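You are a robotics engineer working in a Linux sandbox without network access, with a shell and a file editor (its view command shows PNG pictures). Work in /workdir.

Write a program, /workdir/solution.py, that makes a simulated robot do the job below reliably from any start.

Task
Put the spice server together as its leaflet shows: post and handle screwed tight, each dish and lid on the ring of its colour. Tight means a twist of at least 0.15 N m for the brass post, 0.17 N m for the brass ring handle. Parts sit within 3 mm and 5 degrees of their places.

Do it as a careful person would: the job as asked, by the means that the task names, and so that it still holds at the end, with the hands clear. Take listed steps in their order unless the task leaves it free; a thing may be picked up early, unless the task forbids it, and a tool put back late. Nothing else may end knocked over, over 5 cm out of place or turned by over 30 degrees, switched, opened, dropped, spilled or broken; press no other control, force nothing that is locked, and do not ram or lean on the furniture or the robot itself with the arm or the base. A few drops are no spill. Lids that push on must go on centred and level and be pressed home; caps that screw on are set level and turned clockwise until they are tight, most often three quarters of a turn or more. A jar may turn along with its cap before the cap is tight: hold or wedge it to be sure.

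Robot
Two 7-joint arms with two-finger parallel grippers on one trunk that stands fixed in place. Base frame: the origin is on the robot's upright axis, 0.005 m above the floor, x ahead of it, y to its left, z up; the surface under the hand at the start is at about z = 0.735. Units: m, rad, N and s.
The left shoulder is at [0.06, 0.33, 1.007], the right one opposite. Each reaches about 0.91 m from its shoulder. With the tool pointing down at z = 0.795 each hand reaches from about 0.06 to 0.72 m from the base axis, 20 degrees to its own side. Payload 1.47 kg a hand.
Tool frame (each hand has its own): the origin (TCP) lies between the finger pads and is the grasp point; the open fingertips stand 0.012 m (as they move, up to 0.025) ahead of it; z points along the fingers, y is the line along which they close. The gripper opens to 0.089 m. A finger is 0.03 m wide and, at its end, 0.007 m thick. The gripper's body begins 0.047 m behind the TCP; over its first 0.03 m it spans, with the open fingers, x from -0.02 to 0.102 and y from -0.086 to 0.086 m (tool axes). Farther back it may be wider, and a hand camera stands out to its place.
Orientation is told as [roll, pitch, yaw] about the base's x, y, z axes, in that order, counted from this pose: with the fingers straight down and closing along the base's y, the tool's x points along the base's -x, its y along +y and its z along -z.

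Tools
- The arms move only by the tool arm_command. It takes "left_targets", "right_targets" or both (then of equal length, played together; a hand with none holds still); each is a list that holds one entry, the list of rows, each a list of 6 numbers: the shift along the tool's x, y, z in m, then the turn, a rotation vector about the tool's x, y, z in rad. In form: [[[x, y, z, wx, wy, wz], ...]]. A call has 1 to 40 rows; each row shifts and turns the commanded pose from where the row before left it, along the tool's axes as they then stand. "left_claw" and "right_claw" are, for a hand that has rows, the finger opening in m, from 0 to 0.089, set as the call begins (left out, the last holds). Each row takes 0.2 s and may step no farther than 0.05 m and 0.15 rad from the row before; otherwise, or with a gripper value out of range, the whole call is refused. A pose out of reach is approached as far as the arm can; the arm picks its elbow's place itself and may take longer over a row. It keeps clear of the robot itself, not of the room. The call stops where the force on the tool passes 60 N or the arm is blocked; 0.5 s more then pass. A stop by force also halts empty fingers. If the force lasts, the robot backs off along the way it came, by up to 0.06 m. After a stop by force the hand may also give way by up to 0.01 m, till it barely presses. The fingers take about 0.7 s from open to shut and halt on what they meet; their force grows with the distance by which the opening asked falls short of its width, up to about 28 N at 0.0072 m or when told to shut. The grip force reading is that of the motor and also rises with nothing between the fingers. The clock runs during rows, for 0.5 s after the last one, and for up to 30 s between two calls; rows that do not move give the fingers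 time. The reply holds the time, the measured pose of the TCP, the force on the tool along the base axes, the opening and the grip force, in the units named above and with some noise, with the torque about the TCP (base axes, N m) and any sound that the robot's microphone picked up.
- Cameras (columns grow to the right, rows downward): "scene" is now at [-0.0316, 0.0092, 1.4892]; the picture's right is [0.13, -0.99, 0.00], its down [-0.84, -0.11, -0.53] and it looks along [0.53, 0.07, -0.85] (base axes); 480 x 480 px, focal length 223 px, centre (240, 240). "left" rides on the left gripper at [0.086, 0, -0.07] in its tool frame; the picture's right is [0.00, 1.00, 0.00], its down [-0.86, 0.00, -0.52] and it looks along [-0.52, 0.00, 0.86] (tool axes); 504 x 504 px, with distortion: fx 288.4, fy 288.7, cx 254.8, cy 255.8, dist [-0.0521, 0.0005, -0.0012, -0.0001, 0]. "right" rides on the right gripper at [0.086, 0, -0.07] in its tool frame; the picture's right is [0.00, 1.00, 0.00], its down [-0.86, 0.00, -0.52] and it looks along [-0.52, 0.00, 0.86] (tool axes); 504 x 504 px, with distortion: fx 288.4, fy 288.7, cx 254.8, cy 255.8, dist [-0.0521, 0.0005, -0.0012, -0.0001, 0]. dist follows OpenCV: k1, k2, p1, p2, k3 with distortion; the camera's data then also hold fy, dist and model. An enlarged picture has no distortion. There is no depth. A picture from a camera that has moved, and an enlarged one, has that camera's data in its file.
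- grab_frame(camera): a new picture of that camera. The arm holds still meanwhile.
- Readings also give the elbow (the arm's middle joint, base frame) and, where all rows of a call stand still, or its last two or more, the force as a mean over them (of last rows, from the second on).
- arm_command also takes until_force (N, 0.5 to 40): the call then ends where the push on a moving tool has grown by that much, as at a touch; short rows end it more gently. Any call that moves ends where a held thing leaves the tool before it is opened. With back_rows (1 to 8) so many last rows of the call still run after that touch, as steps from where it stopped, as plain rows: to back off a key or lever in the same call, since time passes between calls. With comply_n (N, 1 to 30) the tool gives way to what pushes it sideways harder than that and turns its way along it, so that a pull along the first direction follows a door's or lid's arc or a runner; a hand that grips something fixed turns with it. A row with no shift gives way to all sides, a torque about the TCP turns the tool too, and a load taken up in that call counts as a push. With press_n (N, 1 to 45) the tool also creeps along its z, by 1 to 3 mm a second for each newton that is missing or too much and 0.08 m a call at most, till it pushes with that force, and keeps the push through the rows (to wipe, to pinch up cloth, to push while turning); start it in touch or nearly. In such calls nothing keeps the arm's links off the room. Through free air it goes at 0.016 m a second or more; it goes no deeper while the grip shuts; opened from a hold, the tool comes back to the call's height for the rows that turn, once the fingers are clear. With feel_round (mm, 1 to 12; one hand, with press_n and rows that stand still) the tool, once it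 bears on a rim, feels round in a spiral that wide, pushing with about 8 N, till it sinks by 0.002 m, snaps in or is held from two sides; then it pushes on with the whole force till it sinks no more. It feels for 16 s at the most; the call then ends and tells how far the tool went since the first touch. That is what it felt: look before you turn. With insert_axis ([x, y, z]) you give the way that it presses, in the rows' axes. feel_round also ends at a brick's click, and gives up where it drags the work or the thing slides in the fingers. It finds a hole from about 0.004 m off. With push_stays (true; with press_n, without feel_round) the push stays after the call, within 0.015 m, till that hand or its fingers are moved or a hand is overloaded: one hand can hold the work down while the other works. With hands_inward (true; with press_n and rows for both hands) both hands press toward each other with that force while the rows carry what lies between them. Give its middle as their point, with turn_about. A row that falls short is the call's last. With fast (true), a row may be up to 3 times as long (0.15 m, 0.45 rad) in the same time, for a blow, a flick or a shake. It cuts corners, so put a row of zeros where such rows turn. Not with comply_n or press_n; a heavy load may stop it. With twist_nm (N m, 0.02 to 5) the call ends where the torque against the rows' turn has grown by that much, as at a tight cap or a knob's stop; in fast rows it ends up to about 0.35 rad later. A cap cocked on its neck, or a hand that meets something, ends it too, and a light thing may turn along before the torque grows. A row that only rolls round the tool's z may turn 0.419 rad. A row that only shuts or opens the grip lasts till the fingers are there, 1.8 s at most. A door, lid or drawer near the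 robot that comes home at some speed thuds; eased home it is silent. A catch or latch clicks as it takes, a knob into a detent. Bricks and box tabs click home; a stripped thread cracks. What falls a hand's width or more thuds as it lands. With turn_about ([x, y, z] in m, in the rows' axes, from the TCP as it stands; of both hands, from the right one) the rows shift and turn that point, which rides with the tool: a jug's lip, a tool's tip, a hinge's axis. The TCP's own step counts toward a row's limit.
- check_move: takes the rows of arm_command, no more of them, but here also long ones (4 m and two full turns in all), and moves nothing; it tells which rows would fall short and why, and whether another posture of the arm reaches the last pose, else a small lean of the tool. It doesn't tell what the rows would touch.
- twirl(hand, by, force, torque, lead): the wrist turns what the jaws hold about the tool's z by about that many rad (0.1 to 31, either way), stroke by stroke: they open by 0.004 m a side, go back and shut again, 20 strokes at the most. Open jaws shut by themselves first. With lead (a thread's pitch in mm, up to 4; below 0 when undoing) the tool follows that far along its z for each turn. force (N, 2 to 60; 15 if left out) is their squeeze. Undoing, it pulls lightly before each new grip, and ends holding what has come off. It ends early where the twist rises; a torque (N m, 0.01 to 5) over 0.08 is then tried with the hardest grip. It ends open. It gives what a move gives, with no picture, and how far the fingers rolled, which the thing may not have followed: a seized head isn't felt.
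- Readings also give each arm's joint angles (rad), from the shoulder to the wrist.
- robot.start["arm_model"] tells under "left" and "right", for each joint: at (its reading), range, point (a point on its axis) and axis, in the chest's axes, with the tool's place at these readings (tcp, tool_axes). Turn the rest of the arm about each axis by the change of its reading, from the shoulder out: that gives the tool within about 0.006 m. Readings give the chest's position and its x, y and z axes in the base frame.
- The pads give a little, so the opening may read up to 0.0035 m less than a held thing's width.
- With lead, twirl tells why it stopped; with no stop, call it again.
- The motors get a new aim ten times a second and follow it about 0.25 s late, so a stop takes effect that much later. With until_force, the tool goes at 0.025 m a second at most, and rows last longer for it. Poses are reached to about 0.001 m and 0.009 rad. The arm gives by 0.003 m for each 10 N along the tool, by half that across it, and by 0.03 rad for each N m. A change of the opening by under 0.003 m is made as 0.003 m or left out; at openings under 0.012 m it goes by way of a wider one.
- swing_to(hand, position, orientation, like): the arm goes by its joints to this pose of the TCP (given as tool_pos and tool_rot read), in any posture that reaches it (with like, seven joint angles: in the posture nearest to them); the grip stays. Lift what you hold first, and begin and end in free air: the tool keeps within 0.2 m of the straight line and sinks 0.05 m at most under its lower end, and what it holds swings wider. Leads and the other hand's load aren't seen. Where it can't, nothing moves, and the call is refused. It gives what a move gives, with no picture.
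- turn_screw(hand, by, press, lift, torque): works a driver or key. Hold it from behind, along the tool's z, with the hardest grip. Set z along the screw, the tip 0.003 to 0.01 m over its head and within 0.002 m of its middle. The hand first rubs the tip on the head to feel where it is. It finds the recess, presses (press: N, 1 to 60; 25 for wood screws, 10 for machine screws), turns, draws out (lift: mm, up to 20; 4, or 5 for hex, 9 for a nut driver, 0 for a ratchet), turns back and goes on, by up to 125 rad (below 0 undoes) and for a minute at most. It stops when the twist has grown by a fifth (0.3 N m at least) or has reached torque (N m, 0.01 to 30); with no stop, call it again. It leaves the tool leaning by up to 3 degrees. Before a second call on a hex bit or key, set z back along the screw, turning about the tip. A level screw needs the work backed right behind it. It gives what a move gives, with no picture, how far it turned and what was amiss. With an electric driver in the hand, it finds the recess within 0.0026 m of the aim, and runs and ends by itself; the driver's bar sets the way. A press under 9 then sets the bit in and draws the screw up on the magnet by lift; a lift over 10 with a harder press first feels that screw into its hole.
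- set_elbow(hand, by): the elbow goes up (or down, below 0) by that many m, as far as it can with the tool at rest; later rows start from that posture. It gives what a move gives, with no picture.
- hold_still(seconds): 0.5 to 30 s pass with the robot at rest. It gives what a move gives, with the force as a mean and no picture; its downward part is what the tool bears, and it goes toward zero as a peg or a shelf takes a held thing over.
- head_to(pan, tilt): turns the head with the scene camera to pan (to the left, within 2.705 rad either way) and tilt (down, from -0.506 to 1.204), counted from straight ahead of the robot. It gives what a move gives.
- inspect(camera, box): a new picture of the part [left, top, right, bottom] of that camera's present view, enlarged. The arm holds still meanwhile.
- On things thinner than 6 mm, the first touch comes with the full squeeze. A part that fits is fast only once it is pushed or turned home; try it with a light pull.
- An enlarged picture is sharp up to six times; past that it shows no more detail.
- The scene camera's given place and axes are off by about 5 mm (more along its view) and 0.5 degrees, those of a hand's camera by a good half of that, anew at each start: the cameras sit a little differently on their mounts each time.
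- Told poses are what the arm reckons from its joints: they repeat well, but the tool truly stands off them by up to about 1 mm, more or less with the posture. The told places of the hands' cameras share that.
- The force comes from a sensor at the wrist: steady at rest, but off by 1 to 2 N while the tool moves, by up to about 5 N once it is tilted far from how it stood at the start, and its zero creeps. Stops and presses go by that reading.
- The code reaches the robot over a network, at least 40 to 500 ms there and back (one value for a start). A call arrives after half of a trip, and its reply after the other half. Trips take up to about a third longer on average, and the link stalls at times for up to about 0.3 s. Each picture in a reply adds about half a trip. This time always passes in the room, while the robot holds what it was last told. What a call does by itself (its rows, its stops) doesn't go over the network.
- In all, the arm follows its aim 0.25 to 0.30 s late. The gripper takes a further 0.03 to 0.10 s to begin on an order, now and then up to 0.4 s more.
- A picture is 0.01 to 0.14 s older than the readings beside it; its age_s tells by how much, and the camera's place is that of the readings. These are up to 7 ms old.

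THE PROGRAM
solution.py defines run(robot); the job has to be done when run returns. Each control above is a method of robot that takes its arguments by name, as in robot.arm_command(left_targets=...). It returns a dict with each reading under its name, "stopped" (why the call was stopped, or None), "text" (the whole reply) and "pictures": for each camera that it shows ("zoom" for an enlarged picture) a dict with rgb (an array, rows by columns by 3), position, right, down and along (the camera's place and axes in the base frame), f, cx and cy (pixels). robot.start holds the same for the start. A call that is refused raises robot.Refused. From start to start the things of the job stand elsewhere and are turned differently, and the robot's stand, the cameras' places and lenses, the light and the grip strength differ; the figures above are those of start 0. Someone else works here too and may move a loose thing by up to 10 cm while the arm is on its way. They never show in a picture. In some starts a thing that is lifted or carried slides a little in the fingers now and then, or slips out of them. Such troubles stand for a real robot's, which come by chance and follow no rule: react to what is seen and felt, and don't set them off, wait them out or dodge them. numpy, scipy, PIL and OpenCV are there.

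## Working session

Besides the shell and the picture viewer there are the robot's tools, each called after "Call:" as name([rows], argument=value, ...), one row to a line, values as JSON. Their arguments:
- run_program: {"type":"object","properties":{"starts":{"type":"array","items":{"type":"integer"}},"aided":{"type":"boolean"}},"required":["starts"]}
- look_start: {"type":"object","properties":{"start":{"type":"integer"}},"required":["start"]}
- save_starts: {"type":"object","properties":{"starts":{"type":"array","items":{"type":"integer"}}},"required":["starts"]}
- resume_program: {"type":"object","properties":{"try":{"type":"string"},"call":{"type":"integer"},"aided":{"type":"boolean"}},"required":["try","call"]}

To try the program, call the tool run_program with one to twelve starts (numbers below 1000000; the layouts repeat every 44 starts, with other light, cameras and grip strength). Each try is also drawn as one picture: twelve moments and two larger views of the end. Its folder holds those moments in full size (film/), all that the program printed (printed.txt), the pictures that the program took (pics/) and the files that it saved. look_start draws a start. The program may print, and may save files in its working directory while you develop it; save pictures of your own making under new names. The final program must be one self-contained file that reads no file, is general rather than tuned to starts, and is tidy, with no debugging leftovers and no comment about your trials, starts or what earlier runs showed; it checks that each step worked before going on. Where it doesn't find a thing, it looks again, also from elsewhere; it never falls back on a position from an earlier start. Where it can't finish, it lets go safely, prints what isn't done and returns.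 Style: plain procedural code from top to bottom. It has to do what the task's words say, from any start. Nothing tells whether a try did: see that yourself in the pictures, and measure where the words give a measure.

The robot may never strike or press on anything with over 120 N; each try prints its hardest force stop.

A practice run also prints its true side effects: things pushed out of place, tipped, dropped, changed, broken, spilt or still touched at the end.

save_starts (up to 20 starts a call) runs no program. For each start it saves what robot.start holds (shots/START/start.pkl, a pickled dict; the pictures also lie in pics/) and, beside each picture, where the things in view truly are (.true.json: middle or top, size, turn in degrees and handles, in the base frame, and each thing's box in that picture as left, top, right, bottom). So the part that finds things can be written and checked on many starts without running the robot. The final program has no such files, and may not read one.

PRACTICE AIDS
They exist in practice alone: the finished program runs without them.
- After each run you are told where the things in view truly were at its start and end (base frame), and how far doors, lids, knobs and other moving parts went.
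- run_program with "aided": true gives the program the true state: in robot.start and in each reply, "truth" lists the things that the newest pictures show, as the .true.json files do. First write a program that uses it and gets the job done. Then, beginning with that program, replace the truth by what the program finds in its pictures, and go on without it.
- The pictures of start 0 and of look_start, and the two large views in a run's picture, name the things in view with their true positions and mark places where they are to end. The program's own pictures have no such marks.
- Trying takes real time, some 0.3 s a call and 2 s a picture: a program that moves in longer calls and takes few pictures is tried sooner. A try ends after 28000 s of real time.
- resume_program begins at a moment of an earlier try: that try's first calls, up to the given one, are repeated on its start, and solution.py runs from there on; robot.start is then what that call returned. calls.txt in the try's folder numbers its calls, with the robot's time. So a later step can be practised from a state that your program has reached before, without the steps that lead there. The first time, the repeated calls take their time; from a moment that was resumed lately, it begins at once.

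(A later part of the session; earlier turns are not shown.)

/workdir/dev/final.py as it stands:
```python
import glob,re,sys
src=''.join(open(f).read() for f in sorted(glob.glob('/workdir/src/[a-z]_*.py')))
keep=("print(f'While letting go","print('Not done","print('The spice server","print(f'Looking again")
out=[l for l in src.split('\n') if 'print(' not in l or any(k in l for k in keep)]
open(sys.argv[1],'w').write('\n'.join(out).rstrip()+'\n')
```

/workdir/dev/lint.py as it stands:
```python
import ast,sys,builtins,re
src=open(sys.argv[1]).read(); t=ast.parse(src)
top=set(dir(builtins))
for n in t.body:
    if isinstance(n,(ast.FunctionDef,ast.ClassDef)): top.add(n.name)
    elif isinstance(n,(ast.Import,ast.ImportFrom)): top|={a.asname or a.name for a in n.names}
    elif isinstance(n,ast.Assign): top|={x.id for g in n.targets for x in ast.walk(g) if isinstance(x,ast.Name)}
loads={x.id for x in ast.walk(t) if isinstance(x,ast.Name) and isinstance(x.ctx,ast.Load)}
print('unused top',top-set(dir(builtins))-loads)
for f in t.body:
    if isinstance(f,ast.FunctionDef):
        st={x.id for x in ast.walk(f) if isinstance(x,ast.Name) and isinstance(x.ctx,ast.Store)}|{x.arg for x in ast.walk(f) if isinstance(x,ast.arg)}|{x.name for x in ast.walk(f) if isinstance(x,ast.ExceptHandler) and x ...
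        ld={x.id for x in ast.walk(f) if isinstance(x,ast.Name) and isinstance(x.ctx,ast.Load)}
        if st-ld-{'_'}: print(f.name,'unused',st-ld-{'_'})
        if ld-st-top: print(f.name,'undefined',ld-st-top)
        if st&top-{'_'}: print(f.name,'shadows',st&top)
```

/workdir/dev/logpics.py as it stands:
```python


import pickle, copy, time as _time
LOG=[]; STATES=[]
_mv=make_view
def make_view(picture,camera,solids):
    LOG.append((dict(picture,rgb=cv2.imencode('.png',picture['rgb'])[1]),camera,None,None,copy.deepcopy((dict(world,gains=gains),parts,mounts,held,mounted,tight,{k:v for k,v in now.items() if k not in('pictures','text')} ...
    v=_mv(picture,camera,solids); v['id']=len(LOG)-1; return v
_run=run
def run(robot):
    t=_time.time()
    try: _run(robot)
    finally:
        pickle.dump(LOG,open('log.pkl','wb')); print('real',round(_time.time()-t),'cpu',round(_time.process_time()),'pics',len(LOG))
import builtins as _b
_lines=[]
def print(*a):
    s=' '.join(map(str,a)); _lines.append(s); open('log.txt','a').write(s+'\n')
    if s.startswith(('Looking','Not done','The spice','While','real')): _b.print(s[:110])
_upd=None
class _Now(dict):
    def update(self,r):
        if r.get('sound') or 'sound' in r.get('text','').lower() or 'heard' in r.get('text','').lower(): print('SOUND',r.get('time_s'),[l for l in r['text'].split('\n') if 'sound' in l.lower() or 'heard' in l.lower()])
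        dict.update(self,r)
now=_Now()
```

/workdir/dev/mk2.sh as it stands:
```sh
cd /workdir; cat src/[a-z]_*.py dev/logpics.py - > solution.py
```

Call:
run_program(starts=[302,277,234,1])

```text
start 302: the program ran to its end; ended at 607 s after 349 calls; force stops 0; side effects: none; picture: runs/037_start302/film.png
truly, at the start (base frame, m): round cedar stand middle [0.646, 0.13, 0.76], turned -85.0 degrees; blue salt dish middle [0.484, 0.103, 0.759], turned 108.0 degrees; small blue cone lid middle [0.727, -0.094, 0.769], turned -15.0 degrees; green cumin dish middle [0.701, 0.296, 0.759], turned -170.0 degrees; small green cone lid middle [0.61, -0.047, 0.769], turned 165.0 degrees; yellow paprika dish middle [0.455, 0.259, 0.759], turned 81.0 degrees; small yellow cone lid middle [0.502, -0.152, 0.762], turned 132.0 degrees; brass post middle [0.523, 0.176, 0.756], turned 6.0 degrees; brass ring handle middle [0.473, 0.002, 0.751], turned 179.0 degrees; grey wooden board middle [0.603, 0.126, 0.737], turned -85.0 degrees; crank knob middle [0.749, -0.378, 0.748], turned -88.0 degrees; mill drawer middle [0.754, -0.473, 0.747], turned -88.0 degrees; red napkin middle [0.871, -0.199, 0.755], its own corners [[0.915, -0.105, 0.732], [0.847, -0.17, 0.731], [0.861, -0.312, 0.731], [0.923, -0.157, 0.731]], 17% lying open; hopper cover middle [0.854, -0.369, 0.74], turned -88.0 degrees
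truly, at the end (base frame, m): round cedar stand middle [0.646, 0.13, 0.76], turned -85.0 degrees; blue salt dish middle [0.484, 0.103, 0.759], turned 108.0 degrees; small blue cone lid middle [0.727, -0.094, 0.769], turned -15.0 degrees; green cumin dish middle [0.584, 0.124, 0.778], turned 93.0 degrees; small green cone lid middle [0.583, 0.124, 0.814], turned -146.0 degrees; yellow paprika dish middle [0.455, 0.259, 0.759], turned 81.0 degrees; small yellow cone lid middle [0.502, -0.152, 0.762], turned 132.0 degrees; brass post middle [0.523, 0.176, 0.756], turned 6.0 degrees; brass ring handle middle [0.473, 0.002, 0.751], turned 179.0 degrees
Looking again: no pre plan.
Looking again: the green dish is not where it was.
The spice server is put together.
real 797 cpu 223 pics 159

start 277: the program ran to its end; ended at 637 s after 348 calls; force stops 0; side effects: none; picture: runs/037_start277/film.png
truly, at the start (base frame, m): round cedar stand middle [0.5, 0.209, 0.773], turned -155.0 degrees; blue salt dish middle [0.302, 0.295, 0.772], turned -82.0 degrees; small blue cone lid middle [0.632, 0.042, 0.784], turned 20.0 degrees; green cumin dish middle [0.574, 0.436, 0.772], turned -42.0 degrees; small green cone lid middle [0.612, -0.078, 0.778], turned 21.0 degrees; yellow paprika dish middle [0.327, 0.389, 0.772], turned -100.0 degrees; small yellow cone lid middle [0.423, -0.023, 0.784], turned -168.0 degrees; brass post middle [0.351, -0.06, 0.77], turned -85.0 degrees; brass ring handle middle [0.346, 0.044, 0.764], turned 160.0 degrees; grey wooden board middle [0.463, 0.168, 0.75], turned -79.0 degrees
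truly, at the end (base frame, m): round cedar stand middle [0.5, 0.209, 0.773], turned -155.0 degrees; blue salt dish middle [0.302, 0.295, 0.772], turned -82.0 degrees; small blue cone lid middle [0.632, 0.042, 0.784], turned 20.0 degrees; green cumin dish middle [0.473, 0.269, 0.793], turned -74.0 degrees; small green cone lid middle [0.473, 0.269, 0.831], turned 132.0 degrees; yellow paprika dish middle [0.327, 0.389, 0.772], turned -100.0 degrees; small yellow cone lid middle [0.423, -0.023, 0.784], turned -168.0 degrees; brass post middle [0.36, -0.059, 0.77], turned 4.0 degrees; brass ring handle middle [0.346, 0.044, 0.764], turned 160.0 degrees; grey wooden board middle [0.463, 0.168, 0.75], turned -79.0 degrees
Looking again: no pre plan.
Looking again: the green lid is not where it was.
Looking again: the green lid can't be set down from this grip.
The spice server is put together.
real 1112 cpu 494 pics 167

start 234: the program ran to its end; ended at 600 s after 317 calls; force stops 0; side effects: none; picture: runs/037_start234/film.png
truly, at the start (base frame, m): round cedar stand middle [0.584, 0.093, 0.779], turned 16.0 degrees; blue salt dish middle [0.464, 0.301, 0.778], turned -78.0 degrees; small blue cone lid middle [0.633, -0.124, 0.789], turned -116.0 degrees; green cumin dish middle [0.584, 0.259, 0.778], turned -141.0 degrees; small green cone lid middle [0.515, -0.13, 0.789], turned -83.0 degrees; yellow paprika dish middle [0.341, 0.249, 0.778], turned -170.0 degrees; small yellow cone lid middle [0.406, -0.041, 0.789], turned -39.0 degrees; brass post middle [0.614, 0.362, 0.762], turned 71.0 degrees; brass ring handle middle [0.396, 0.167, 0.77], turned -140.0 degrees; crank knob middle [0.693, -0.415, 0.767], turned -82.0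 degrees; red napkin middle [0.795, -0.225, 0.774], its own corners [[0.829, -0.127, 0.751], [0.768, -0.198, 0.75], [0.797, -0.338, 0.75], [0.843, -0.178, 0.75]], 17% lying open; mill drawer middle [0.708, -0.509, 0.766], turned -82.0 degrees; hopper cover middle [0.796, -0.396, 0.758], turned -82.0 degrees; grey wooden board middle [0.487, 0.063, 0.755], turned -83.0 degrees; grinding ring middle [0.829, -0.492, 0.758], turned -82.0 degrees; spindle sleeve middle [0.891, -0.388, 0.77], turned -82.0 degrees
truly, at the end (base frame, m): round cedar stand middle [0.584, 0.093, 0.779], turned 16.0 degrees; blue salt dish middle [0.464, 0.301, 0.778], turned -78.0 degrees; small blue cone lid middle [0.633, -0.124, 0.789], turned -116.0 degrees; green cumin dish middle [0.602, 0.03, 0.798], turned 27.0 degrees; small green cone lid middle [0.602, 0.029, 0.836], turned -88.0 degrees; yellow paprika dish middle [0.341, 0.249, 0.778], turned -170.0 degrees; small yellow cone lid middle [0.406, -0.041, 0.789], turned -39.0 degrees; brass post middle [0.614, 0.362, 0.762], turned 71.0 degrees; brass ring handle middle [0.396, 0.167, 0.77], turned -140.0 degrees
Looking again: no pre plan.
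The spice server is put together.
real 940 cpu 376 pics 148

start 1: the program ran to its end; ended at 607 s after 347 calls; force stops 0; side effects: none; picture: runs/037_start1/film.png
truly, at the start (base frame, m): round cedar stand middle [0.535, 0.117, 0.761], turned -97.0 degrees; blue salt dish middle [0.55, 0.354, 0.76], turned -87.0 degrees; small blue cone lid middle [0.556, -0.145, 0.77], turned 20.0 degrees; green cumin dish middle [0.67, 0.344, 0.76], turned 27.0 degrees; small green cone lid middle [0.407, -0.122, 0.77], turned 138.0 degrees; yellow paprika dish middle [0.421, 0.393, 0.76], turned -129.0 degrees; small yellow cone lid middle [0.384, 0.161, 0.77], turned 50.0 degrees; brass post middle [0.408, -0.001, 0.758], turned 50.0 degrees; brass ring handle middle [0.366, 0.291, 0.753], turned 119.0 degrees; grey wooden board middle [0.493, 0.123, 0.739], turned -97.0 degrees
truly, at the end (base frame, m): round cedar stand middle [0.535, 0.117, 0.761], turned -97.0 degrees; blue salt dish middle [0.55, 0.354, 0.76], turned -87.0 degrees; small blue cone lid middle [0.556, -0.145, 0.77], turned 20.0 degrees; green cumin dish middle [0.476, 0.125, 0.779], turned -97.0 degrees; small green cone lid middle [0.476, 0.124, 0.814], turned -102.0 degrees; yellow paprika dish middle [0.421, 0.393, 0.76], turned -129.0 degrees; small yellow cone lid middle [0.384, 0.161, 0.77], turned 50.0 degrees; brass post middle [0.411, -0.003, 0.757], turned -37.0 degrees; brass ring handle middle [0.366, 0.292, 0.753], turned 119.0 degrees; grey wooden board middle [0.493, 0.123, 0.739], turned -97.0 degrees
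Looking again: the green lid is not where it was.
Looking again: no pre plan.
The spice server is put together.
real 836 cpu 286 pics 162
```

```bash
cd /workdir && sh dev/mk2.sh </dev/null; for s in 302 277 234 1; do echo "== $s"; grep "TILTS\|PRE\|plan\|Looking\|seated\|SOUND" runs/037_start$s/log.txt | sed -e "s/green //g; s/'//g" | cut -c1-48 | tr -s ' ' | paste -sd'|'; done
```

```text
== 302
TILTS {dish: 0, lid: 0}| plan lid left 6.38 -39.0 (17, 31)|PRE lid 96.00000000000001|TILTS {dish: 1, lid: 114}| plan dish left 1.29 -26.0 (57, 71)|PRE dish 80.00000000000001|TILTS {dish: 0, lid: 114}| plan dish None inf None None|Looking again: no pre plan.|TILTS {dish: 0, lid: 114}| plan dish left 0.92 0.0 (57, 71)|Looking again: the dish is not where it was.|TILTS {dish: 0, lid: 113}| plan dish left 1.73 0.0 (57, 71)| seated [-0.5 0.7 1. ] 0.2|TILTS {dish: 0, lid: 113}| plan lid None inf None None| plan lid left 7.86 104.0 (17, 31)|TILTS {dish: 0, lid: 0}| plan lid right 0.57 13.0 (17, 31)| seated [ 0.7 -0.3 1.5] 0.4
== 277
TILTS {dish: 0, lid: 17}| plan lid right 4.28 -52.0 (59, 73)|PRE lid 111.99999999999999|TILTS {dish: 1, lid: 113}| plan dish left 0.82 -26.0 (59, 73)|PRE dish 80.0|TILTS {dish: 0, lid: 113}| plan dish None inf None None|Looking again: no pre plan.|TILTS {dish: 0, lid: 113}| plan dish left 0.69 0.0 (59, 73)| seated [ 0.6 -0.3 0.7] 0.2|TILTS {dish: 0, lid: 113}| plan lid None inf None None| plan lid left 8.02 104.0 (18, 32)|Looking again: the lid is not where it was.|TILTS {dish: 0}|Looking again: the lid cant be set down from thi|TILTS {dish: 0}|TILTS {dish: 0, lid: 0}| plan lid left 0.52 13.0 (18, 32)| seated [0.6 0.9 0.8] 0.2
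== 234
TILTS {dish: 0, lid: 0}| plan lid left 6.4 -26.0 (18, 32)|PRE lid 96.0|TILTS {dish: 0, lid: 113}| plan dish left 0.81 -26.0 (59, 73)|PRE dish 80.0|TILTS {dish: 0, lid: 114}| plan dish None inf None None|Looking again: no pre plan.|TILTS {dish: 0, lid: 113}| plan dish left 0.94 -26.0 (59, 73)| seated [0.7 0. 0.6] 0.2|TILTS {dish: 0, lid: 112}| plan lid None inf None None| plan lid left 8.84 104.0 (18, 32)|TILTS {dish: 0, lid: 0}| plan lid left 0.99 13.0 (18, 32)| seated [-0.5 -0.4 0.6] 0.1
== 1
TILTS {dish: 0, lid: 0}| plan lid left 6.63 -26.0 (16, 30)|Looking again: the lid is not where it was.|TILTS {dish: 1, lid: 0}| plan lid left 6.73 -26.0 (16, 30)|PRE lid 96.0|TILTS {dish: 0, lid: 114}| plan dish left 0.83 -26.0 (54, 68)|PRE dish 80.00000000000001|TILTS {dish: 0, lid: 113}| plan dish None inf None None|Looking again: no pre plan.|TILTS {dish: 0, lid: 113}| plan dish left 1.86 0.0 (54, 68)| seated [0.1 0.4 1.4] 0.3|TILTS {dish: 0, lid: 113}| plan lid None inf None None| plan lid left 8.45 -65.0 (54, 68)|TILTS {dish: 0, lid: 0}| plan lid right 0.83 13.0 (16, 30)| seated [-1.1 1.5 0.5] 0.2
```

```bash
cd /workdir && python3 dev/final.py solution.py && python3 dev/lint.py solution.py && awk 'length>120' solution.py | wc -l && grep -n "print(\|open(\|pickle\|import " solution.py && wc -l solution.py && cp solution.py dev/final_v1.py && rm -rf dev/src_033 && cp -r src dev/src_final1; grep -n "  # " solution.py | cut -d'#' -f2- | paste -sd'|' | cut -c1-2000
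```

```text
unused top {'run'}
0
6:from itertools import islice, product
8:import cv2
9:import numpy as np
10:from scipy import ndimage
11:from scipy.spatial.distance import cdist
12:from scipy.spatial.transform import Rotation
1859:            print(f'While letting go: {why}.')
1860:    print('Not done:', ', '.join(undone()) or 'the last check')
1876:                print('The spice server is put together.')
1883:            print(f'Looking again: {why}.')
1885 solution.py
 where the cameras begin to look| at any one part| the robot's latest readings| what has been measured of the place: size of the set, heights, board, leaflet| name -> part, for everything whose place is known| names of the parts that sit in their places on the stand| names of the parts that are screwed tight| varies a second attempt| cell and border of the shapes' distance tables, mm| in mm, for a set whose stand is 200 mm across| pitch in mm, and the twist to reach in N m| the grey board's red, green and blue| shift and turn of each camera on its mount| its white balance| hand -> axes, points and ranges of its joints| of the elbow; the arm is at full stretch at about half of that| the arms mirror each other| hand -> name of the part in it, with that part's place and axes in the tool frame| a part that looks this much like itself needs no further search| the hand comes straight down, and goes straight up, by this much| a part is best righted with its top toward the robot| on a part that lies low, the fingers go on until they feel the table, to get the deepest bite| height and greatest width in mm| N m; from this twist on the strokes are slow| a loaded arm shoves outward| the wrist unwinds at a stop, so it is wound up again for a steady reading| a light push, lest the stand be lifted
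```

Call:
run_program(starts=[1000,1001,1002,1003,1004,1005,1006,1007,1008,1009,1010,1011])

```text
start 1000: the program ran to its end; ended at 1186 s after 718 calls; force stops 0; side effects: none; picture: runs/038_start1000/film.png
truly, at the start (base frame, m): round cedar stand middle [0.543, -0.017, 0.773], turned 80.0 degrees; blue salt dish middle [0.494, 0.16, 0.772], turned 79.0 degrees; small blue cone lid middle [0.513, -0.248, 0.782], turned -98.0 degrees; green cumin dish middle [0.638, 0.225, 0.772], turned -88.0 degrees; small green cone lid middle [0.434, -0.159, 0.782], turned 96.0 degrees; yellow paprika dish middle [0.375, 0.014, 0.772], turned -88.0 degrees; small yellow cone lid middle [0.317, -0.183, 0.782], turned 105.0 degrees; brass post middle [0.391, -0.23, 0.769], turned 63.0 degrees; brass ring handle middle [0.438, 0.217, 0.765], turned 60.0 degrees; grey wooden board middle [0.479, -0.003, 0.751], turned -96.0 degrees; crank knob middle [0.522, -0.488, 0.761], turned -99.0 degrees; red napkin middle [0.676, -0.336, 0.769], its own corners [[0.738, -0.253, 0.746], [0.658, -0.304, 0.745], [0.644, -0.446, 0.745], [0.736, -0.306, 0.745]], 17% lying open
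truly, at the end (base frame, m): round cedar stand middle [0.54, -0.017, 0.773], turned 77.0 degrees; blue salt dish middle [0.499, -0.06, 0.791], turned 123.0 degrees; small blue cone lid middle [0.499, -0.06, 0.825], turned -84.0 degrees; green cumin dish middle [0.598, -0.031, 0.791], turned 26.0 degrees; small green cone lid middle [0.598, -0.031, 0.825], turned 95.0 degrees; yellow paprika dish middle [0.523, 0.04, 0.791], turned -148.0 degrees; small yellow cone lid middle [0.523, 0.04, 0.825], turned 149.0 degrees; brass post middle [0.54, -0.017, 0.829], turned 37.0 degrees; brass ring handle middle [0.54, -0.017, 0.894], turned 78.0 degrees
Looking again: a move ended early: stopped in row 8 (left hand): the held thing left the tool; the commanded pose is now the measured one.
Looking again: a move ended early: stopped in row 8 (left hand): the held thing left the tool; the commanded pose is now the measured one.
Looking again: a move ended early: stopped in row 8 (left hand): the held thing left the tool; the commanded pose is now the measured one.
The spice server is put together.

start 1001: the program ran to its end; ended at 1030 s after 643 calls; force stops 0; side effects: none; picture: runs/038_start1001/film.png
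truly, at the start (base frame, m): round cedar stand middle [0.632, 0.12, 0.776], turned -103.0 degrees; blue salt dish middle [0.738, 0.278, 0.775], turned -106.0 degrees; small blue cone lid middle [0.686, -0.156, 0.782], turned 125.0 degrees; green cumin dish middle [0.535, 0.416, 0.771], turned 176.0 degrees; small green cone lid middle [0.548, -0.05, 0.786], turned -103.0 degrees; yellow paprika dish middle [0.492, 0.298, 0.775], turned -103.0 degrees; small yellow cone lid middle [0.455, 0.059, 0.786], turned -125.0 degrees; brass post middle [0.654, 0.254, 0.772], turned 141.0 degrees; brass ring handle middle [0.453, 0.137, 0.767], turned -126.0 degrees; crank knob middle [0.616, -0.364, 0.763], turned -103.0 degrees; grey wooden board middle [0.584, 0.131, 0.753], turned -103.0 degrees; red napkin middle [0.779, -0.222, 0.772], its own corners [[0.845, -0.142, 0.749], [0.763, -0.188, 0.748], [0.74, -0.329, 0.748], [0.84, -0.195, 0.748]], 17% lying open; mill drawer middle [0.596, -0.457, 0.763], turned -103.0 degrees
truly, at the end (base frame, m): round cedar stand middle [0.633, 0.124, 0.776], turned -105.0 degrees; blue salt dish middle [0.677, 0.169, 0.795], turned -168.0 degrees; small blue cone lid middle [0.677, 0.169, 0.832], turned 105.0 degrees; green cumin dish middle [0.571, 0.14, 0.795], turned 29.0 degrees; small green cone lid middle [0.57, 0.139, 0.832], turned -28.0 degrees; yellow paprika dish middle [0.649, 0.063, 0.795], turned 153.0 degrees; small yellow cone lid middle [0.649, 0.062, 0.832], turned 145.0 degrees; brass post middle [0.633, 0.124, 0.835], turned 117.0 degrees; brass ring handle middle [0.633, 0.124, 0.905], turned -26.0 degrees
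The spice server is put together.

start 1002: the program ran to its end; ended at 1174 s after 636 calls; force stops 0; side effects: none; picture: runs/038_start1002/film.png
truly, at the start (base frame, m): round cedar stand middle [0.56, 0.118, 0.774], turned 75.0 degrees; blue salt dish middle [0.514, 0.293, 0.773], turned -30.0 degrees; small blue cone lid middle [0.383, 0.142, 0.783], turned 81.0 degrees; green cumin dish middle [0.637, 0.358, 0.773], turned -132.0 degrees; small green cone lid middle [0.481, -0.078, 0.783], turned -98.0 degrees; yellow paprika dish middle [0.415, 0.308, 0.773], turned 110.0 degrees; small yellow cone lid middle [0.384, -0.116, 0.783], turned -77.0 degrees; brass post middle [0.413, 0.391, 0.767], turned 3.0 degrees; brass ring handle middle [0.355, -0.026, 0.766], turned -154.0 degrees; grey wooden board middle [0.505, 0.124, 0.752], turned -98.0 degrees; crank knob middle [0.561, -0.394, 0.762], turned -99.0 degrees; red napkin middle [0.714, -0.242, 0.771], its own corners [[0.776, -0.158, 0.747], [0.697, -0.209, 0.746], [0.683, -0.351, 0.746], [0.774, -0.211, 0.746]], 17% lying open; hopper cover middle [0.666, -0.406, 0.755], turned -99.0 degrees; mill drawer middle [0.548, -0.488, 0.763], turned -99.0 degrees
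truly, at the end (base frame, m): round cedar stand middle [0.558, 0.119, 0.774], turned 75.0 degrees; blue salt dish middle [0.515, 0.077, 0.792], turned -28.0 degrees; small blue cone lid middle [0.515, 0.077, 0.827], turned 55.0 degrees; green cumin dish middle [0.616, 0.104, 0.792], turned 83.0 degrees; small green cone lid middle [0.616, 0.104, 0.827], turned -25.0 degrees; yellow paprika dish middle [0.543, 0.178, 0.792], turned 125.0 degrees; small yellow cone lid middle [0.544, 0.177, 0.827], turned -46.0 degrees; brass post middle [0.558, 0.119, 0.83], turned -150.0 degrees; brass ring handle middle [0.558, 0.119, 0.896], turned -9.0 degrees; grey wooden board middle [0.505, 0.124, 0.752], turned -98.0 degrees; crank knob middle [0.561, -0.394, 0.762], turned -99.0 degrees
The spice server is put together.

start 1003: the program ran to its end; ended at 1315 s after 667 calls; force stops 0; side effects: none; picture: runs/038_start1003/film.png
truly, at the start (base frame, m): round cedar stand middle [0.544, 0.137, 0.776], turned -167.0 degrees; blue salt dish middle [0.431, 0.337, 0.775], turned -111.0 degrees; small blue cone lid middle [0.485, -0.038, 0.786], turned 26.0 degrees; green cumin dish middle [0.52, 0.409, 0.769], turned 21.0 degrees; small green cone lid middle [0.545, -0.143, 0.782], turned -20.0 degrees; yellow paprika dish middle [0.319, 0.273, 0.775], turned 170.0 degrees; small yellow cone lid middle [0.403, -0.114, 0.786], turned 139.0 degrees; brass post middle [0.298, 0.161, 0.767], turned -169.0 degrees; brass ring handle middle [0.41, 0.114, 0.766], turned 121.0 degrees; grey wooden board middle [0.475, 0.122, 0.752], turned -77.0 degrees; crank knob middle [0.699, -0.326, 0.763], turned -78.0 degrees; red napkin middle [0.788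, -0.13, 0.77], its own corners [[0.815, -0.03, 0.747], [0.76, -0.105, 0.746], [0.797, -0.243, 0.746], [0.833, -0.079, 0.746]], 17% lying open; mill drawer middle [0.72, -0.419, 0.763], turned -78.0 degrees; hopper cover middle [0.801, -0.3, 0.755], turned -78.0 degrees
truly, at the end (base frame, m): round cedar stand middle [0.543, 0.137, 0.776], turned -167.0 degrees; blue salt dish middle [0.608, 0.117, 0.796], turned -126.0 degrees; small blue cone lid middle [0.608, 0.117, 0.836], turned 57.0 degrees; green cumin dish middle [0.528, 0.204, 0.796], turned -113.0 degrees; small green cone lid middle [0.528, 0.205, 0.836], turned -86.0 degrees; yellow paprika dish middle [0.493, 0.09, 0.796], turned 101.0 degrees; small yellow cone lid middle [0.492, 0.09, 0.836], turned 176.0 degrees; brass post middle [0.543, 0.137, 0.84], turned 9.0 degrees; brass ring handle middle [0.543, 0.137, 0.915], turned -109.0 degrees; grey wooden board middle [0.475, 0.122, 0.752], turned -77.0 degrees
Looking again: a move ended early: stopped in row 8 (left hand): the held thing left the tool; the commanded pose is now the measured one.
The spice server is put together.

start 1004: the program ran to its end; ended at 1259 s after 685 calls; force stops 0; side effects: none; picture: runs/038_start1004/film.png
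truly, at the start (base frame, m): round cedar stand middle [0.574, 0.028, 0.759], turned -154.0 degrees; blue salt dish middle [0.539, 0.219, 0.758], turned -1.0 degrees; small blue cone lid middle [0.6, -0.222, 0.768], turned -155.0 degrees; green cumin dish middle [0.64, 0.259, 0.758], turned 93.0 degrees; small green cone lid middle [0.418, -0.178, 0.768], turned -71.0 degrees; yellow paprika dish middle [0.431, 0.293, 0.758], turned 35.0 degrees; small yellow cone lid middle [0.377, 0.01, 0.768], turned 45.0 degrees; brass post middle [0.629, 0.192, 0.755], turned 6.0 degrees; brass ring handle middle [0.362, 0.21, 0.748], turned -99.0 degrees; grey wooden board middle [0.499, 0.042, 0.736], turned -96.0 degrees; crank knob middle [0.582, -0.455, 0.747], turned -97.0 degrees; red napkin middle [0.73, -0.298, 0.755], its own corners [[0.789, -0.212, 0.732], [0.711, -0.266, 0.731], [0.702, -0.408, 0.731], [0.789, -0.265, 0.731]], 17% lying open; hopper cover middle [0.687, -0.464, 0.74], turned -97.0 degrees; mill drawer middle [0.572, -0.55, 0.748], turned -97.0 degrees
truly, at the end (base frame, m): round cedar stand middle [0.574, 0.03, 0.759], turned -164.0 degrees; blue salt dish middle [0.635, 0.014, 0.777], turned -31.0 degrees; small blue cone lid middle [0.634, 0.014, 0.813], turned 87.0 degrees; green cumin dish middle [0.557, 0.09, 0.777], turned 77.0 degrees; small green cone lid middle [0.557, 0.09, 0.813], turned -40.0 degrees; yellow paprika dish middle [0.53, -0.015, 0.777], turned 66.0 degrees; small yellow cone lid middle [0.53, -0.016, 0.813], turned 15.0 degrees; brass post middle [0.574, 0.03, 0.817], turned -115.0 degrees; brass ring handle middle [0.574, 0.03, 0.886], turned 86.0 degrees
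The spice server is put together.

start 1005: the program ran to its end; ended at 1140 s after 635 calls; force stops 0; side effects: none; picture: runs/038_start1005/film.png
truly, at the start (base frame, m): round cedar stand middle [0.659, 0.116, 0.759], turned -163.0 degrees; blue salt dish middle [0.704, 0.424, 0.758], turned -18.0 degrees; small blue cone lid middle [0.807, -0.06, 0.763], turned 71.0 degrees; green cumin dish middle [0.522, 0.235, 0.758], turned 100.0 degrees; small green cone lid middle [0.658, -0.071, 0.769], turned 43.0 degrees; yellow paprika dish middle [0.45, 0.354, 0.758], turned 47.0 degrees; small yellow cone lid middle [0.568, -0.121, 0.763], turned -49.0 degrees; brass post middle [0.447, 0.261, 0.755], turned -88.0 degrees; brass ring handle middle [0.518, 0.02, 0.751], turned 110.0 degrees; grey wooden board middle [0.589, 0.152, 0.736], turned -76.0 degrees
truly, at the end (base frame, m): round cedar stand middle [0.655, 0.114, 0.759], turned -168.0 degrees; blue salt dish middle [0.714, 0.095, 0.778], turned -64.0 degrees; small blue cone lid middle [0.714, 0.096, 0.813], turned 177.0 degrees; green cumin dish middle [0.642, 0.175, 0.778], turned 84.0 degrees; small green cone lid middle [0.641, 0.175, 0.813], turned 43.0 degrees; yellow paprika dish middle [0.609, 0.072, 0.778], turned 6.0 degrees; small yellow cone lid middle [0.609, 0.072, 0.813], turned 7.0 degrees; brass post middle [0.655, 0.114, 0.817], turned -38.0 degrees; brass ring handle middle [0.655, 0.114, 0.885], turned 125.0 degrees
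The spice server is put together.

start 1006: the program ran to its end; ended at 1150 s after 652 calls; force stops 0; side effects: none; picture: runs/038_start1006/film.png
truly, at the start (base frame, m): round cedar stand middle [0.646, 0.13, 0.76], turned -85.0 degrees; blue salt dish middle [0.484, 0.103, 0.759], turned 108.0 degrees; small blue cone lid middle [0.727, -0.094, 0.769], turned -15.0 degrees; green cumin dish middle [0.701, 0.296, 0.759], turned -170.0 degrees; small green cone lid middle [0.61, -0.047, 0.769], turned 165.0 degrees; yellow paprika dish middle [0.455, 0.259, 0.759], turned 81.0 degrees; small yellow cone lid middle [0.502, -0.149, 0.763], turned 133.0 degrees; brass post middle [0.523, 0.176, 0.756], turned 6.0 degrees; brass ring handle middle [0.473, 0.002, 0.751], turned 179.0 degrees; grey wooden board middle [0.603, 0.126, 0.737], turned -85.0 degrees
truly, at the end (base frame, m): round cedar stand middle [0.646, 0.129, 0.76], turned -86.0 degrees; blue salt dish middle [0.673, 0.184, 0.778], turned 64.0 degrees; small blue cone lid middle [0.672, 0.185, 0.814], turned -60.0 degrees; green cumin dish middle [0.584, 0.124, 0.778], turned -140.0 degrees; small green cone lid middle [0.583, 0.124, 0.814], turned -180.0 degrees; yellow paprika dish middle [0.681, 0.077, 0.778], turned 50.0 degrees; small yellow cone lid middle [0.68, 0.077, 0.814], turned -79.0 degrees; brass post middle [0.646, 0.129, 0.818], turned 165.0 degrees; brass ring handle middle [0.646, 0.129, 0.886], turned 58.0 degrees
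The spice server is put together.

start 1007: the program ran to its end; ended at 783 s after 271 calls; force stops 0; side effects: none; picture: runs/038_start1007/film.png
truly, at the start (base frame, m): round cedar stand middle [0.539, 0.128, 0.774], turned -98.0 degrees; blue salt dish middle [0.362, 0.158, 0.773], turned -29.0 degrees; small blue cone lid middle [0.649, -0.05, 0.779], turned -102.0 degrees; green cumin dish middle [0.381, 0.263, 0.773], turned -173.0 degrees; small green cone lid middle [0.474, -0.102, 0.783], turned 157.0 degrees; yellow paprika dish middle [0.641, 0.356, 0.773], turned -11.0 degrees; small yellow cone lid middle [0.596, -0.145, 0.78], turned -167.0 degrees; brass post middle [0.722, 0.069, 0.76], turned 153.0 degrees; brass ring handle middle [0.468, 0.003, 0.766], turned 148.0 degrees; grey wooden board middle [0.497, 0.134, 0.752], turned -98.0 degrees; crank knob middle [0.571, -0.37, 0.764], turned -98.0 degrees; red napkin middle [0.72, -0.214, 0.772], its own corners [[0.778, -0.128, 0.748], [0.701, -0.181, 0.747], [0.691, -0.324, 0.747], [0.778, -0.181, 0.747]], 17% lying open
truly, at the end (base frame, m): round cedar stand middle [0.539, 0.128, 0.774], turned -98.0 degrees; blue salt dish middle [0.362, 0.158, 0.773], turned -29.0 degrees; small blue cone lid middle [0.649, -0.05, 0.779], turned -102.0 degrees; green cumin dish middle [0.381, 0.263, 0.773], turned -173.0 degrees; small green cone lid middle [0.474, -0.102, 0.783], turned 157.0 degrees; yellow paprika dish middle [0.641, 0.356, 0.773], turned -11.0 degrees; small yellow cone lid middle [0.596, -0.145, 0.78], turned -167.0 degrees; brass post middle [0.735, 0.062, 0.759], turned 153.0 degrees; brass ring handle middle [0.468, 0.003, 0.766], turned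 148.0 degrees; grey wooden board middle [0.497, 0.134, 0.752], turned -98.0 degrees; crank knob middle [0.571, -0.37, 0.764], turned -98.0 degrees
Looking again: the hand met something beside the post.
Looking again: there is no room to grip the post.
Looking again: there is no room to grip the post.
Looking again: there is no room to grip the post.
Looking again: there is no room to grip the post.
Looking again: there is no room to grip the post.
Looking again: there is no room to grip the post.
Looking again: there is no room to grip the post.
Not done: post, handle, yellow dish, green dish, blue dish, yellow lid, green lid, blue lid

start 1008: the program ran to its end; ended at 1145 s after 715 calls; force stops 0; side effects: none; picture: runs/038_start1008/film.png
truly, at the start (base frame, m): round cedar stand middle [0.642, 0.091, 0.77], turned -106.0 degrees; blue salt dish middle [0.653, 0.28, 0.769], turned -106.0 degrees; small blue cone lid middle [0.677, -0.135, 0.78], turned -88.0 degrees; green cumin dish middle [0.76, 0.299, 0.769], turned -16.0 degrees; small green cone lid middle [0.51, -0.075, 0.78], turned 150.0 degrees; yellow paprika dish middle [0.591, 0.392, 0.765], turned -128.0 degrees; small yellow cone lid middle [0.411, -0.123, 0.774], turned 152.0 degrees; brass post middle [0.541, 0.233, 0.766], turned 171.0 degrees; brass ring handle middle [0.486, 0.183, 0.76], turned 58.0 degrees; grey wooden board middle [0.596, 0.105, 0.746], turned -106.0 degrees; crank knob middle [0.611, -0.421, 0.756], turned -105.0 degrees
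truly, at the end (base frame, m): round cedar stand middle [0.643, 0.093, 0.77], turned -107.0 degrees; blue salt dish middle [0.692, 0.14, 0.79], turned -15.0 degrees; small blue cone lid middle [0.692, 0.14, 0.829], turned -118.0 degrees; green cumin dish middle [0.579, 0.112, 0.79], turned -36.0 degrees; small green cone lid middle [0.579, 0.111, 0.829], turned 180.0 degrees; yellow paprika dish middle [0.659, 0.028, 0.79], turned -129.0 degrees; small yellow cone lid middle [0.658, 0.028, 0.829], turned -43.0 degrees; brass post middle [0.643, 0.093, 0.833], turned -52.0 degrees; brass ring handle middle [0.643, 0.093, 0.907], turned 90.0 degrees
Looking again: the green dish does not go into its seat.
The spice server is put together.

start 1009: the program ran to its end; ended at 1048 s after 655 calls; force stops 0; side effects: none; picture: runs/038_start1009/film.png
truly, at the start (base frame, m): round cedar stand middle [0.461, 0.121, 0.778], turned 170.0 degrees; blue salt dish middle [0.356, 0.369, 0.777], turned 21.0 degrees; small blue cone lid middle [0.564, -0.065, 0.788], turned 31.0 degrees; green cumin dish middle [0.526, 0.393, 0.777], turned 109.0 degrees; small green cone lid middle [0.404, -0.131, 0.784], turned 173.0 degrees; yellow paprika dish middle [0.247, 0.394, 0.777], turned -113.0 degrees; small yellow cone lid middle [0.283, -0.115, 0.788], turned 155.0 degrees; brass post middle [0.318, 0.017, 0.774], turned -5.0 degrees; brass ring handle middle [0.252, 0.086, 0.769], turned -12.0 degrees; crank knob middle [0.57, -0.33, 0.764], turned -86.0 degrees; grey wooden board middle [0.401, 0.15, 0.755], turned -86.0 degrees; red napkin middle [0.686, -0.148, 0.773], its own corners [[0.728, -0.053, 0.75], [0.662, -0.12, 0.749],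 [0.68, -0.261, 0.749], [0.738, -0.104, 0.749]], 17% lying open; mill drawer middle [0.578, -0.425, 0.764], turned -86.0 degrees; hopper cover middle [0.675, -0.319, 0.758], turned -86.0 degrees; grinding ring middle [0.701, -0.417, 0.757], turned -86.0 degrees
truly, at the end (base frame, m): round cedar stand middle [0.46, 0.119, 0.778], turned 164.0 degrees; blue salt dish middle [0.505, 0.072, 0.797], turned 6.0 degrees; small blue cone lid middle [0.505, 0.072, 0.834], turned -105.0 degrees; green cumin dish middle [0.478, 0.18, 0.797], turned 94.0 degrees; small green cone lid middle [0.479, 0.18, 0.834], turned 108.0 degrees; yellow paprika dish middle [0.398, 0.103, 0.797], turned 97.0 degrees; small yellow cone lid middle [0.398, 0.103, 0.834], turned -145.0 degrees; brass post middle [0.46, 0.119, 0.838], turned -177.0 degrees; brass ring handle middle [0.46, 0.119, 0.908], turned 159.0 degrees; grey wooden board middle [0.401, 0.15, 0.755], turned -86.0 degrees; crank knob middle [0.57, -0.33, 0.764], turned -86.0 degrees
Looking again: the blue lid is not where it was.
The spice server is put together.

start 1010: the program ran to its end; ended at 878 s after 336 calls; force stops 0; side effects: none; picture: runs/038_start1010/film.png
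truly, at the start (base frame, m): round cedar stand middle [0.478, 0.15, 0.76], turned -81.0 degrees; blue salt dish middle [0.445, 0.426, 0.747], turned -78.0 degrees; small blue cone lid middle [0.563, -0.103, 0.764], turned 71.0 degrees; green cumin dish middle [0.546, 0.359, 0.759], turned -5.0 degrees; small green cone lid middle [0.429, -0.025, 0.77], turned -38.0 degrees; yellow paprika dish middle [0.418, 0.323, 0.759], turned 34.0 degrees; small yellow cone lid middle [0.336, -0.095, 0.764], turned 106.0 degrees; brass post middle [0.25, 0.308, 0.75], turned 117.0 degrees; brass ring handle middle [0.312, 0.028, 0.751], turned 136.0 degrees; grey wooden board middle [0.412, 0.163, 0.737], turned -91.0 degrees; red napkin middle [0.677, -0.152, 0.755], its own corners [[0.721, -0.058, 0.732], [0.653, -0.123, 0.731], [0.666, -0.265, 0.731], [0.73, -0.11, 0.731]], 17% lying open; crank knob middle [0.555, -0.331, 0.748], turned -88.0 degrees; spice server leaflet middle [0.732, 0.192, 0.863], turned -84.0 degrees; hopper cover middle [0.66, -0.323, 0.74], turned -88.0 degrees; mill drawer middle [0.56, -0.425, 0.747], turned -88.0 degrees
truly, at the end (base frame, m): round cedar stand middle [0.478, 0.15, 0.76], turned -81.0 degrees; blue salt dish middle [0.445, 0.426, 0.747], turned -78.0 degrees; small blue cone lid middle [0.563, -0.103, 0.764], turned 71.0 degrees; green cumin dish middle [0.546, 0.359, 0.759], turned -5.0 degrees; small green cone lid middle [0.429, -0.025, 0.77], turned -38.0 degrees; yellow paprika dish middle [0.418, 0.323, 0.759], turned 34.0 degrees; small yellow cone lid middle [0.336, -0.095, 0.764], turned 106.0 degrees; brass post middle [0.25, 0.308, 0.75], turned 117.0 degrees; brass ring handle middle [0.312, 0.028, 0.751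], turned 136.0 degrees; grey wooden board middle [0.412, 0.163, 0.737], turned -91.0 degrees; crank knob middle [0.555, -0.331, 0.748], turned -88.0 degrees
Looking again: the post is not where it was.
Looking again: the post is not where it was.
Looking again: the post is not where it was.
Looking again: the post is not where it was.
Looking again: the hand met something over the post.
Looking again: the post is not where it was.
Looking again: the hand met something over the post.
Looking again: the hand met something over the post.
Not done: post, handle, yellow dish, green dish, blue dish, yellow lid, green lid, blue lid

start 1011: the program ran to its end; ended at 1053 s after 673 calls; force stops 0; side effects: none; picture: runs/038_start1011/film.png
truly, at the start (base frame, m): round cedar stand middle [0.675, 0.126, 0.77], turned -85.0 degrees; blue salt dish middle [0.755, 0.428, 0.764], turned 118.0 degrees; small blue cone lid middle [0.769, -0.03, 0.78], turned -37.0 degrees; green cumin dish middle [0.763, 0.302, 0.769], turned 44.0 degrees; small green cone lid middle [0.676, -0.128, 0.78], turned -50.0 degrees; yellow paprika dish middle [0.622, 0.308, 0.769], turned 161.0 degrees; small yellow cone lid middle [0.55, -0.062, 0.78], turned -86.0 degrees; brass post middle [0.533, 0.131, 0.766], turned 1.0 degrees; brass ring handle middle [0.643, -0.013, 0.761], turned 91.0 degrees; grey wooden board middle [0.63, 0.122, 0.747], turned -85.0 degrees
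truly, at the end (base frame, m): round cedar stand middle [0.677, 0.129, 0.77], turned -89.0 degrees; blue salt dish middle [0.709, 0.186, 0.789], turned -64.0 degrees; small blue cone lid middle [0.708, 0.185, 0.827], turned -106.0 degrees; green cumin dish middle [0.613, 0.128, 0.789], turned 29.0 degrees; small green cone lid middle [0.612, 0.128, 0.827], turned 12.0 degrees; yellow paprika dish middle [0.71, 0.073, 0.789], turned 41.0 degrees; small yellow cone lid middle [0.711, 0.073, 0.827], turned 34.0 degrees; brass post middle [0.677, 0.129, 0.831], turned -62.0 degrees; brass ring handle middle [0.677, 0.129, 0.901], turned 54.0 degrees
The spice server is put together.
```

```bash
cd /workdir; ls; ls src dev; wc -l src/*.py solution.py; cat dev/mk2.sh; cat dev/x_short.py
```

```text
dev
pics
runs
shots
solution.py
src
start0
dev:
all.txt
backup_024.py
base.py
cands.py
common.py
crop.py
dry.py
drypin.py
exp.py
final.py
final_v1.py
hand.py
kin.py
lg.sh
lib.py
lint.py
logpics.py
m.png
m2.png
meas.py
meas2.py
meas3.py
meas4.py
meas5.py
meas6.py
meas7.py
mk.sh
mk2.sh
mksurv.py
mont.py
right.py
shapes0.py
show.py
src_final1
stats.py
sub.py
surv
t.py
t1.py
t2.py
t3.py
t4.py
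t5.py
t6.py
t7.py
tboard.py
tru.py
tsearch.py
turns.sh
v14.py
views.pkl
why.py
x_drift.py
x_inject.py
x_meas.py
x_probe.py
x_short.py
x_topple.py
x_torque.py
yaw.py

src:
a_head.py
b_shapes.py
c_fit.py
d_hand.py
e_arm.py
f_move.py
g_find.py
h_search.py
i_look.py
j_plan.py
k_carry.py
l_screw.py
m_run.py
    84 src/a_head.py
   156 src/b_shapes.py
   223 src/c_fit.py
    60 src/d_hand.py
   142 src/e_arm.py
   231 src/f_move.py
    94 src/g_find.py
   166 src/h_search.py
   157 src/i_look.py
   147 src/j_plan.py
   177 src/k_carry.py
   182 src/l_screw.py
    86 src/m_run.py
  1885 solution.py
  3790 total
cd /workdir; cat src/[a-z]_*.py dev/logpics.py - > solution.py
def undone(): return [n for n in ORDER[:2] if n not in tight]
```

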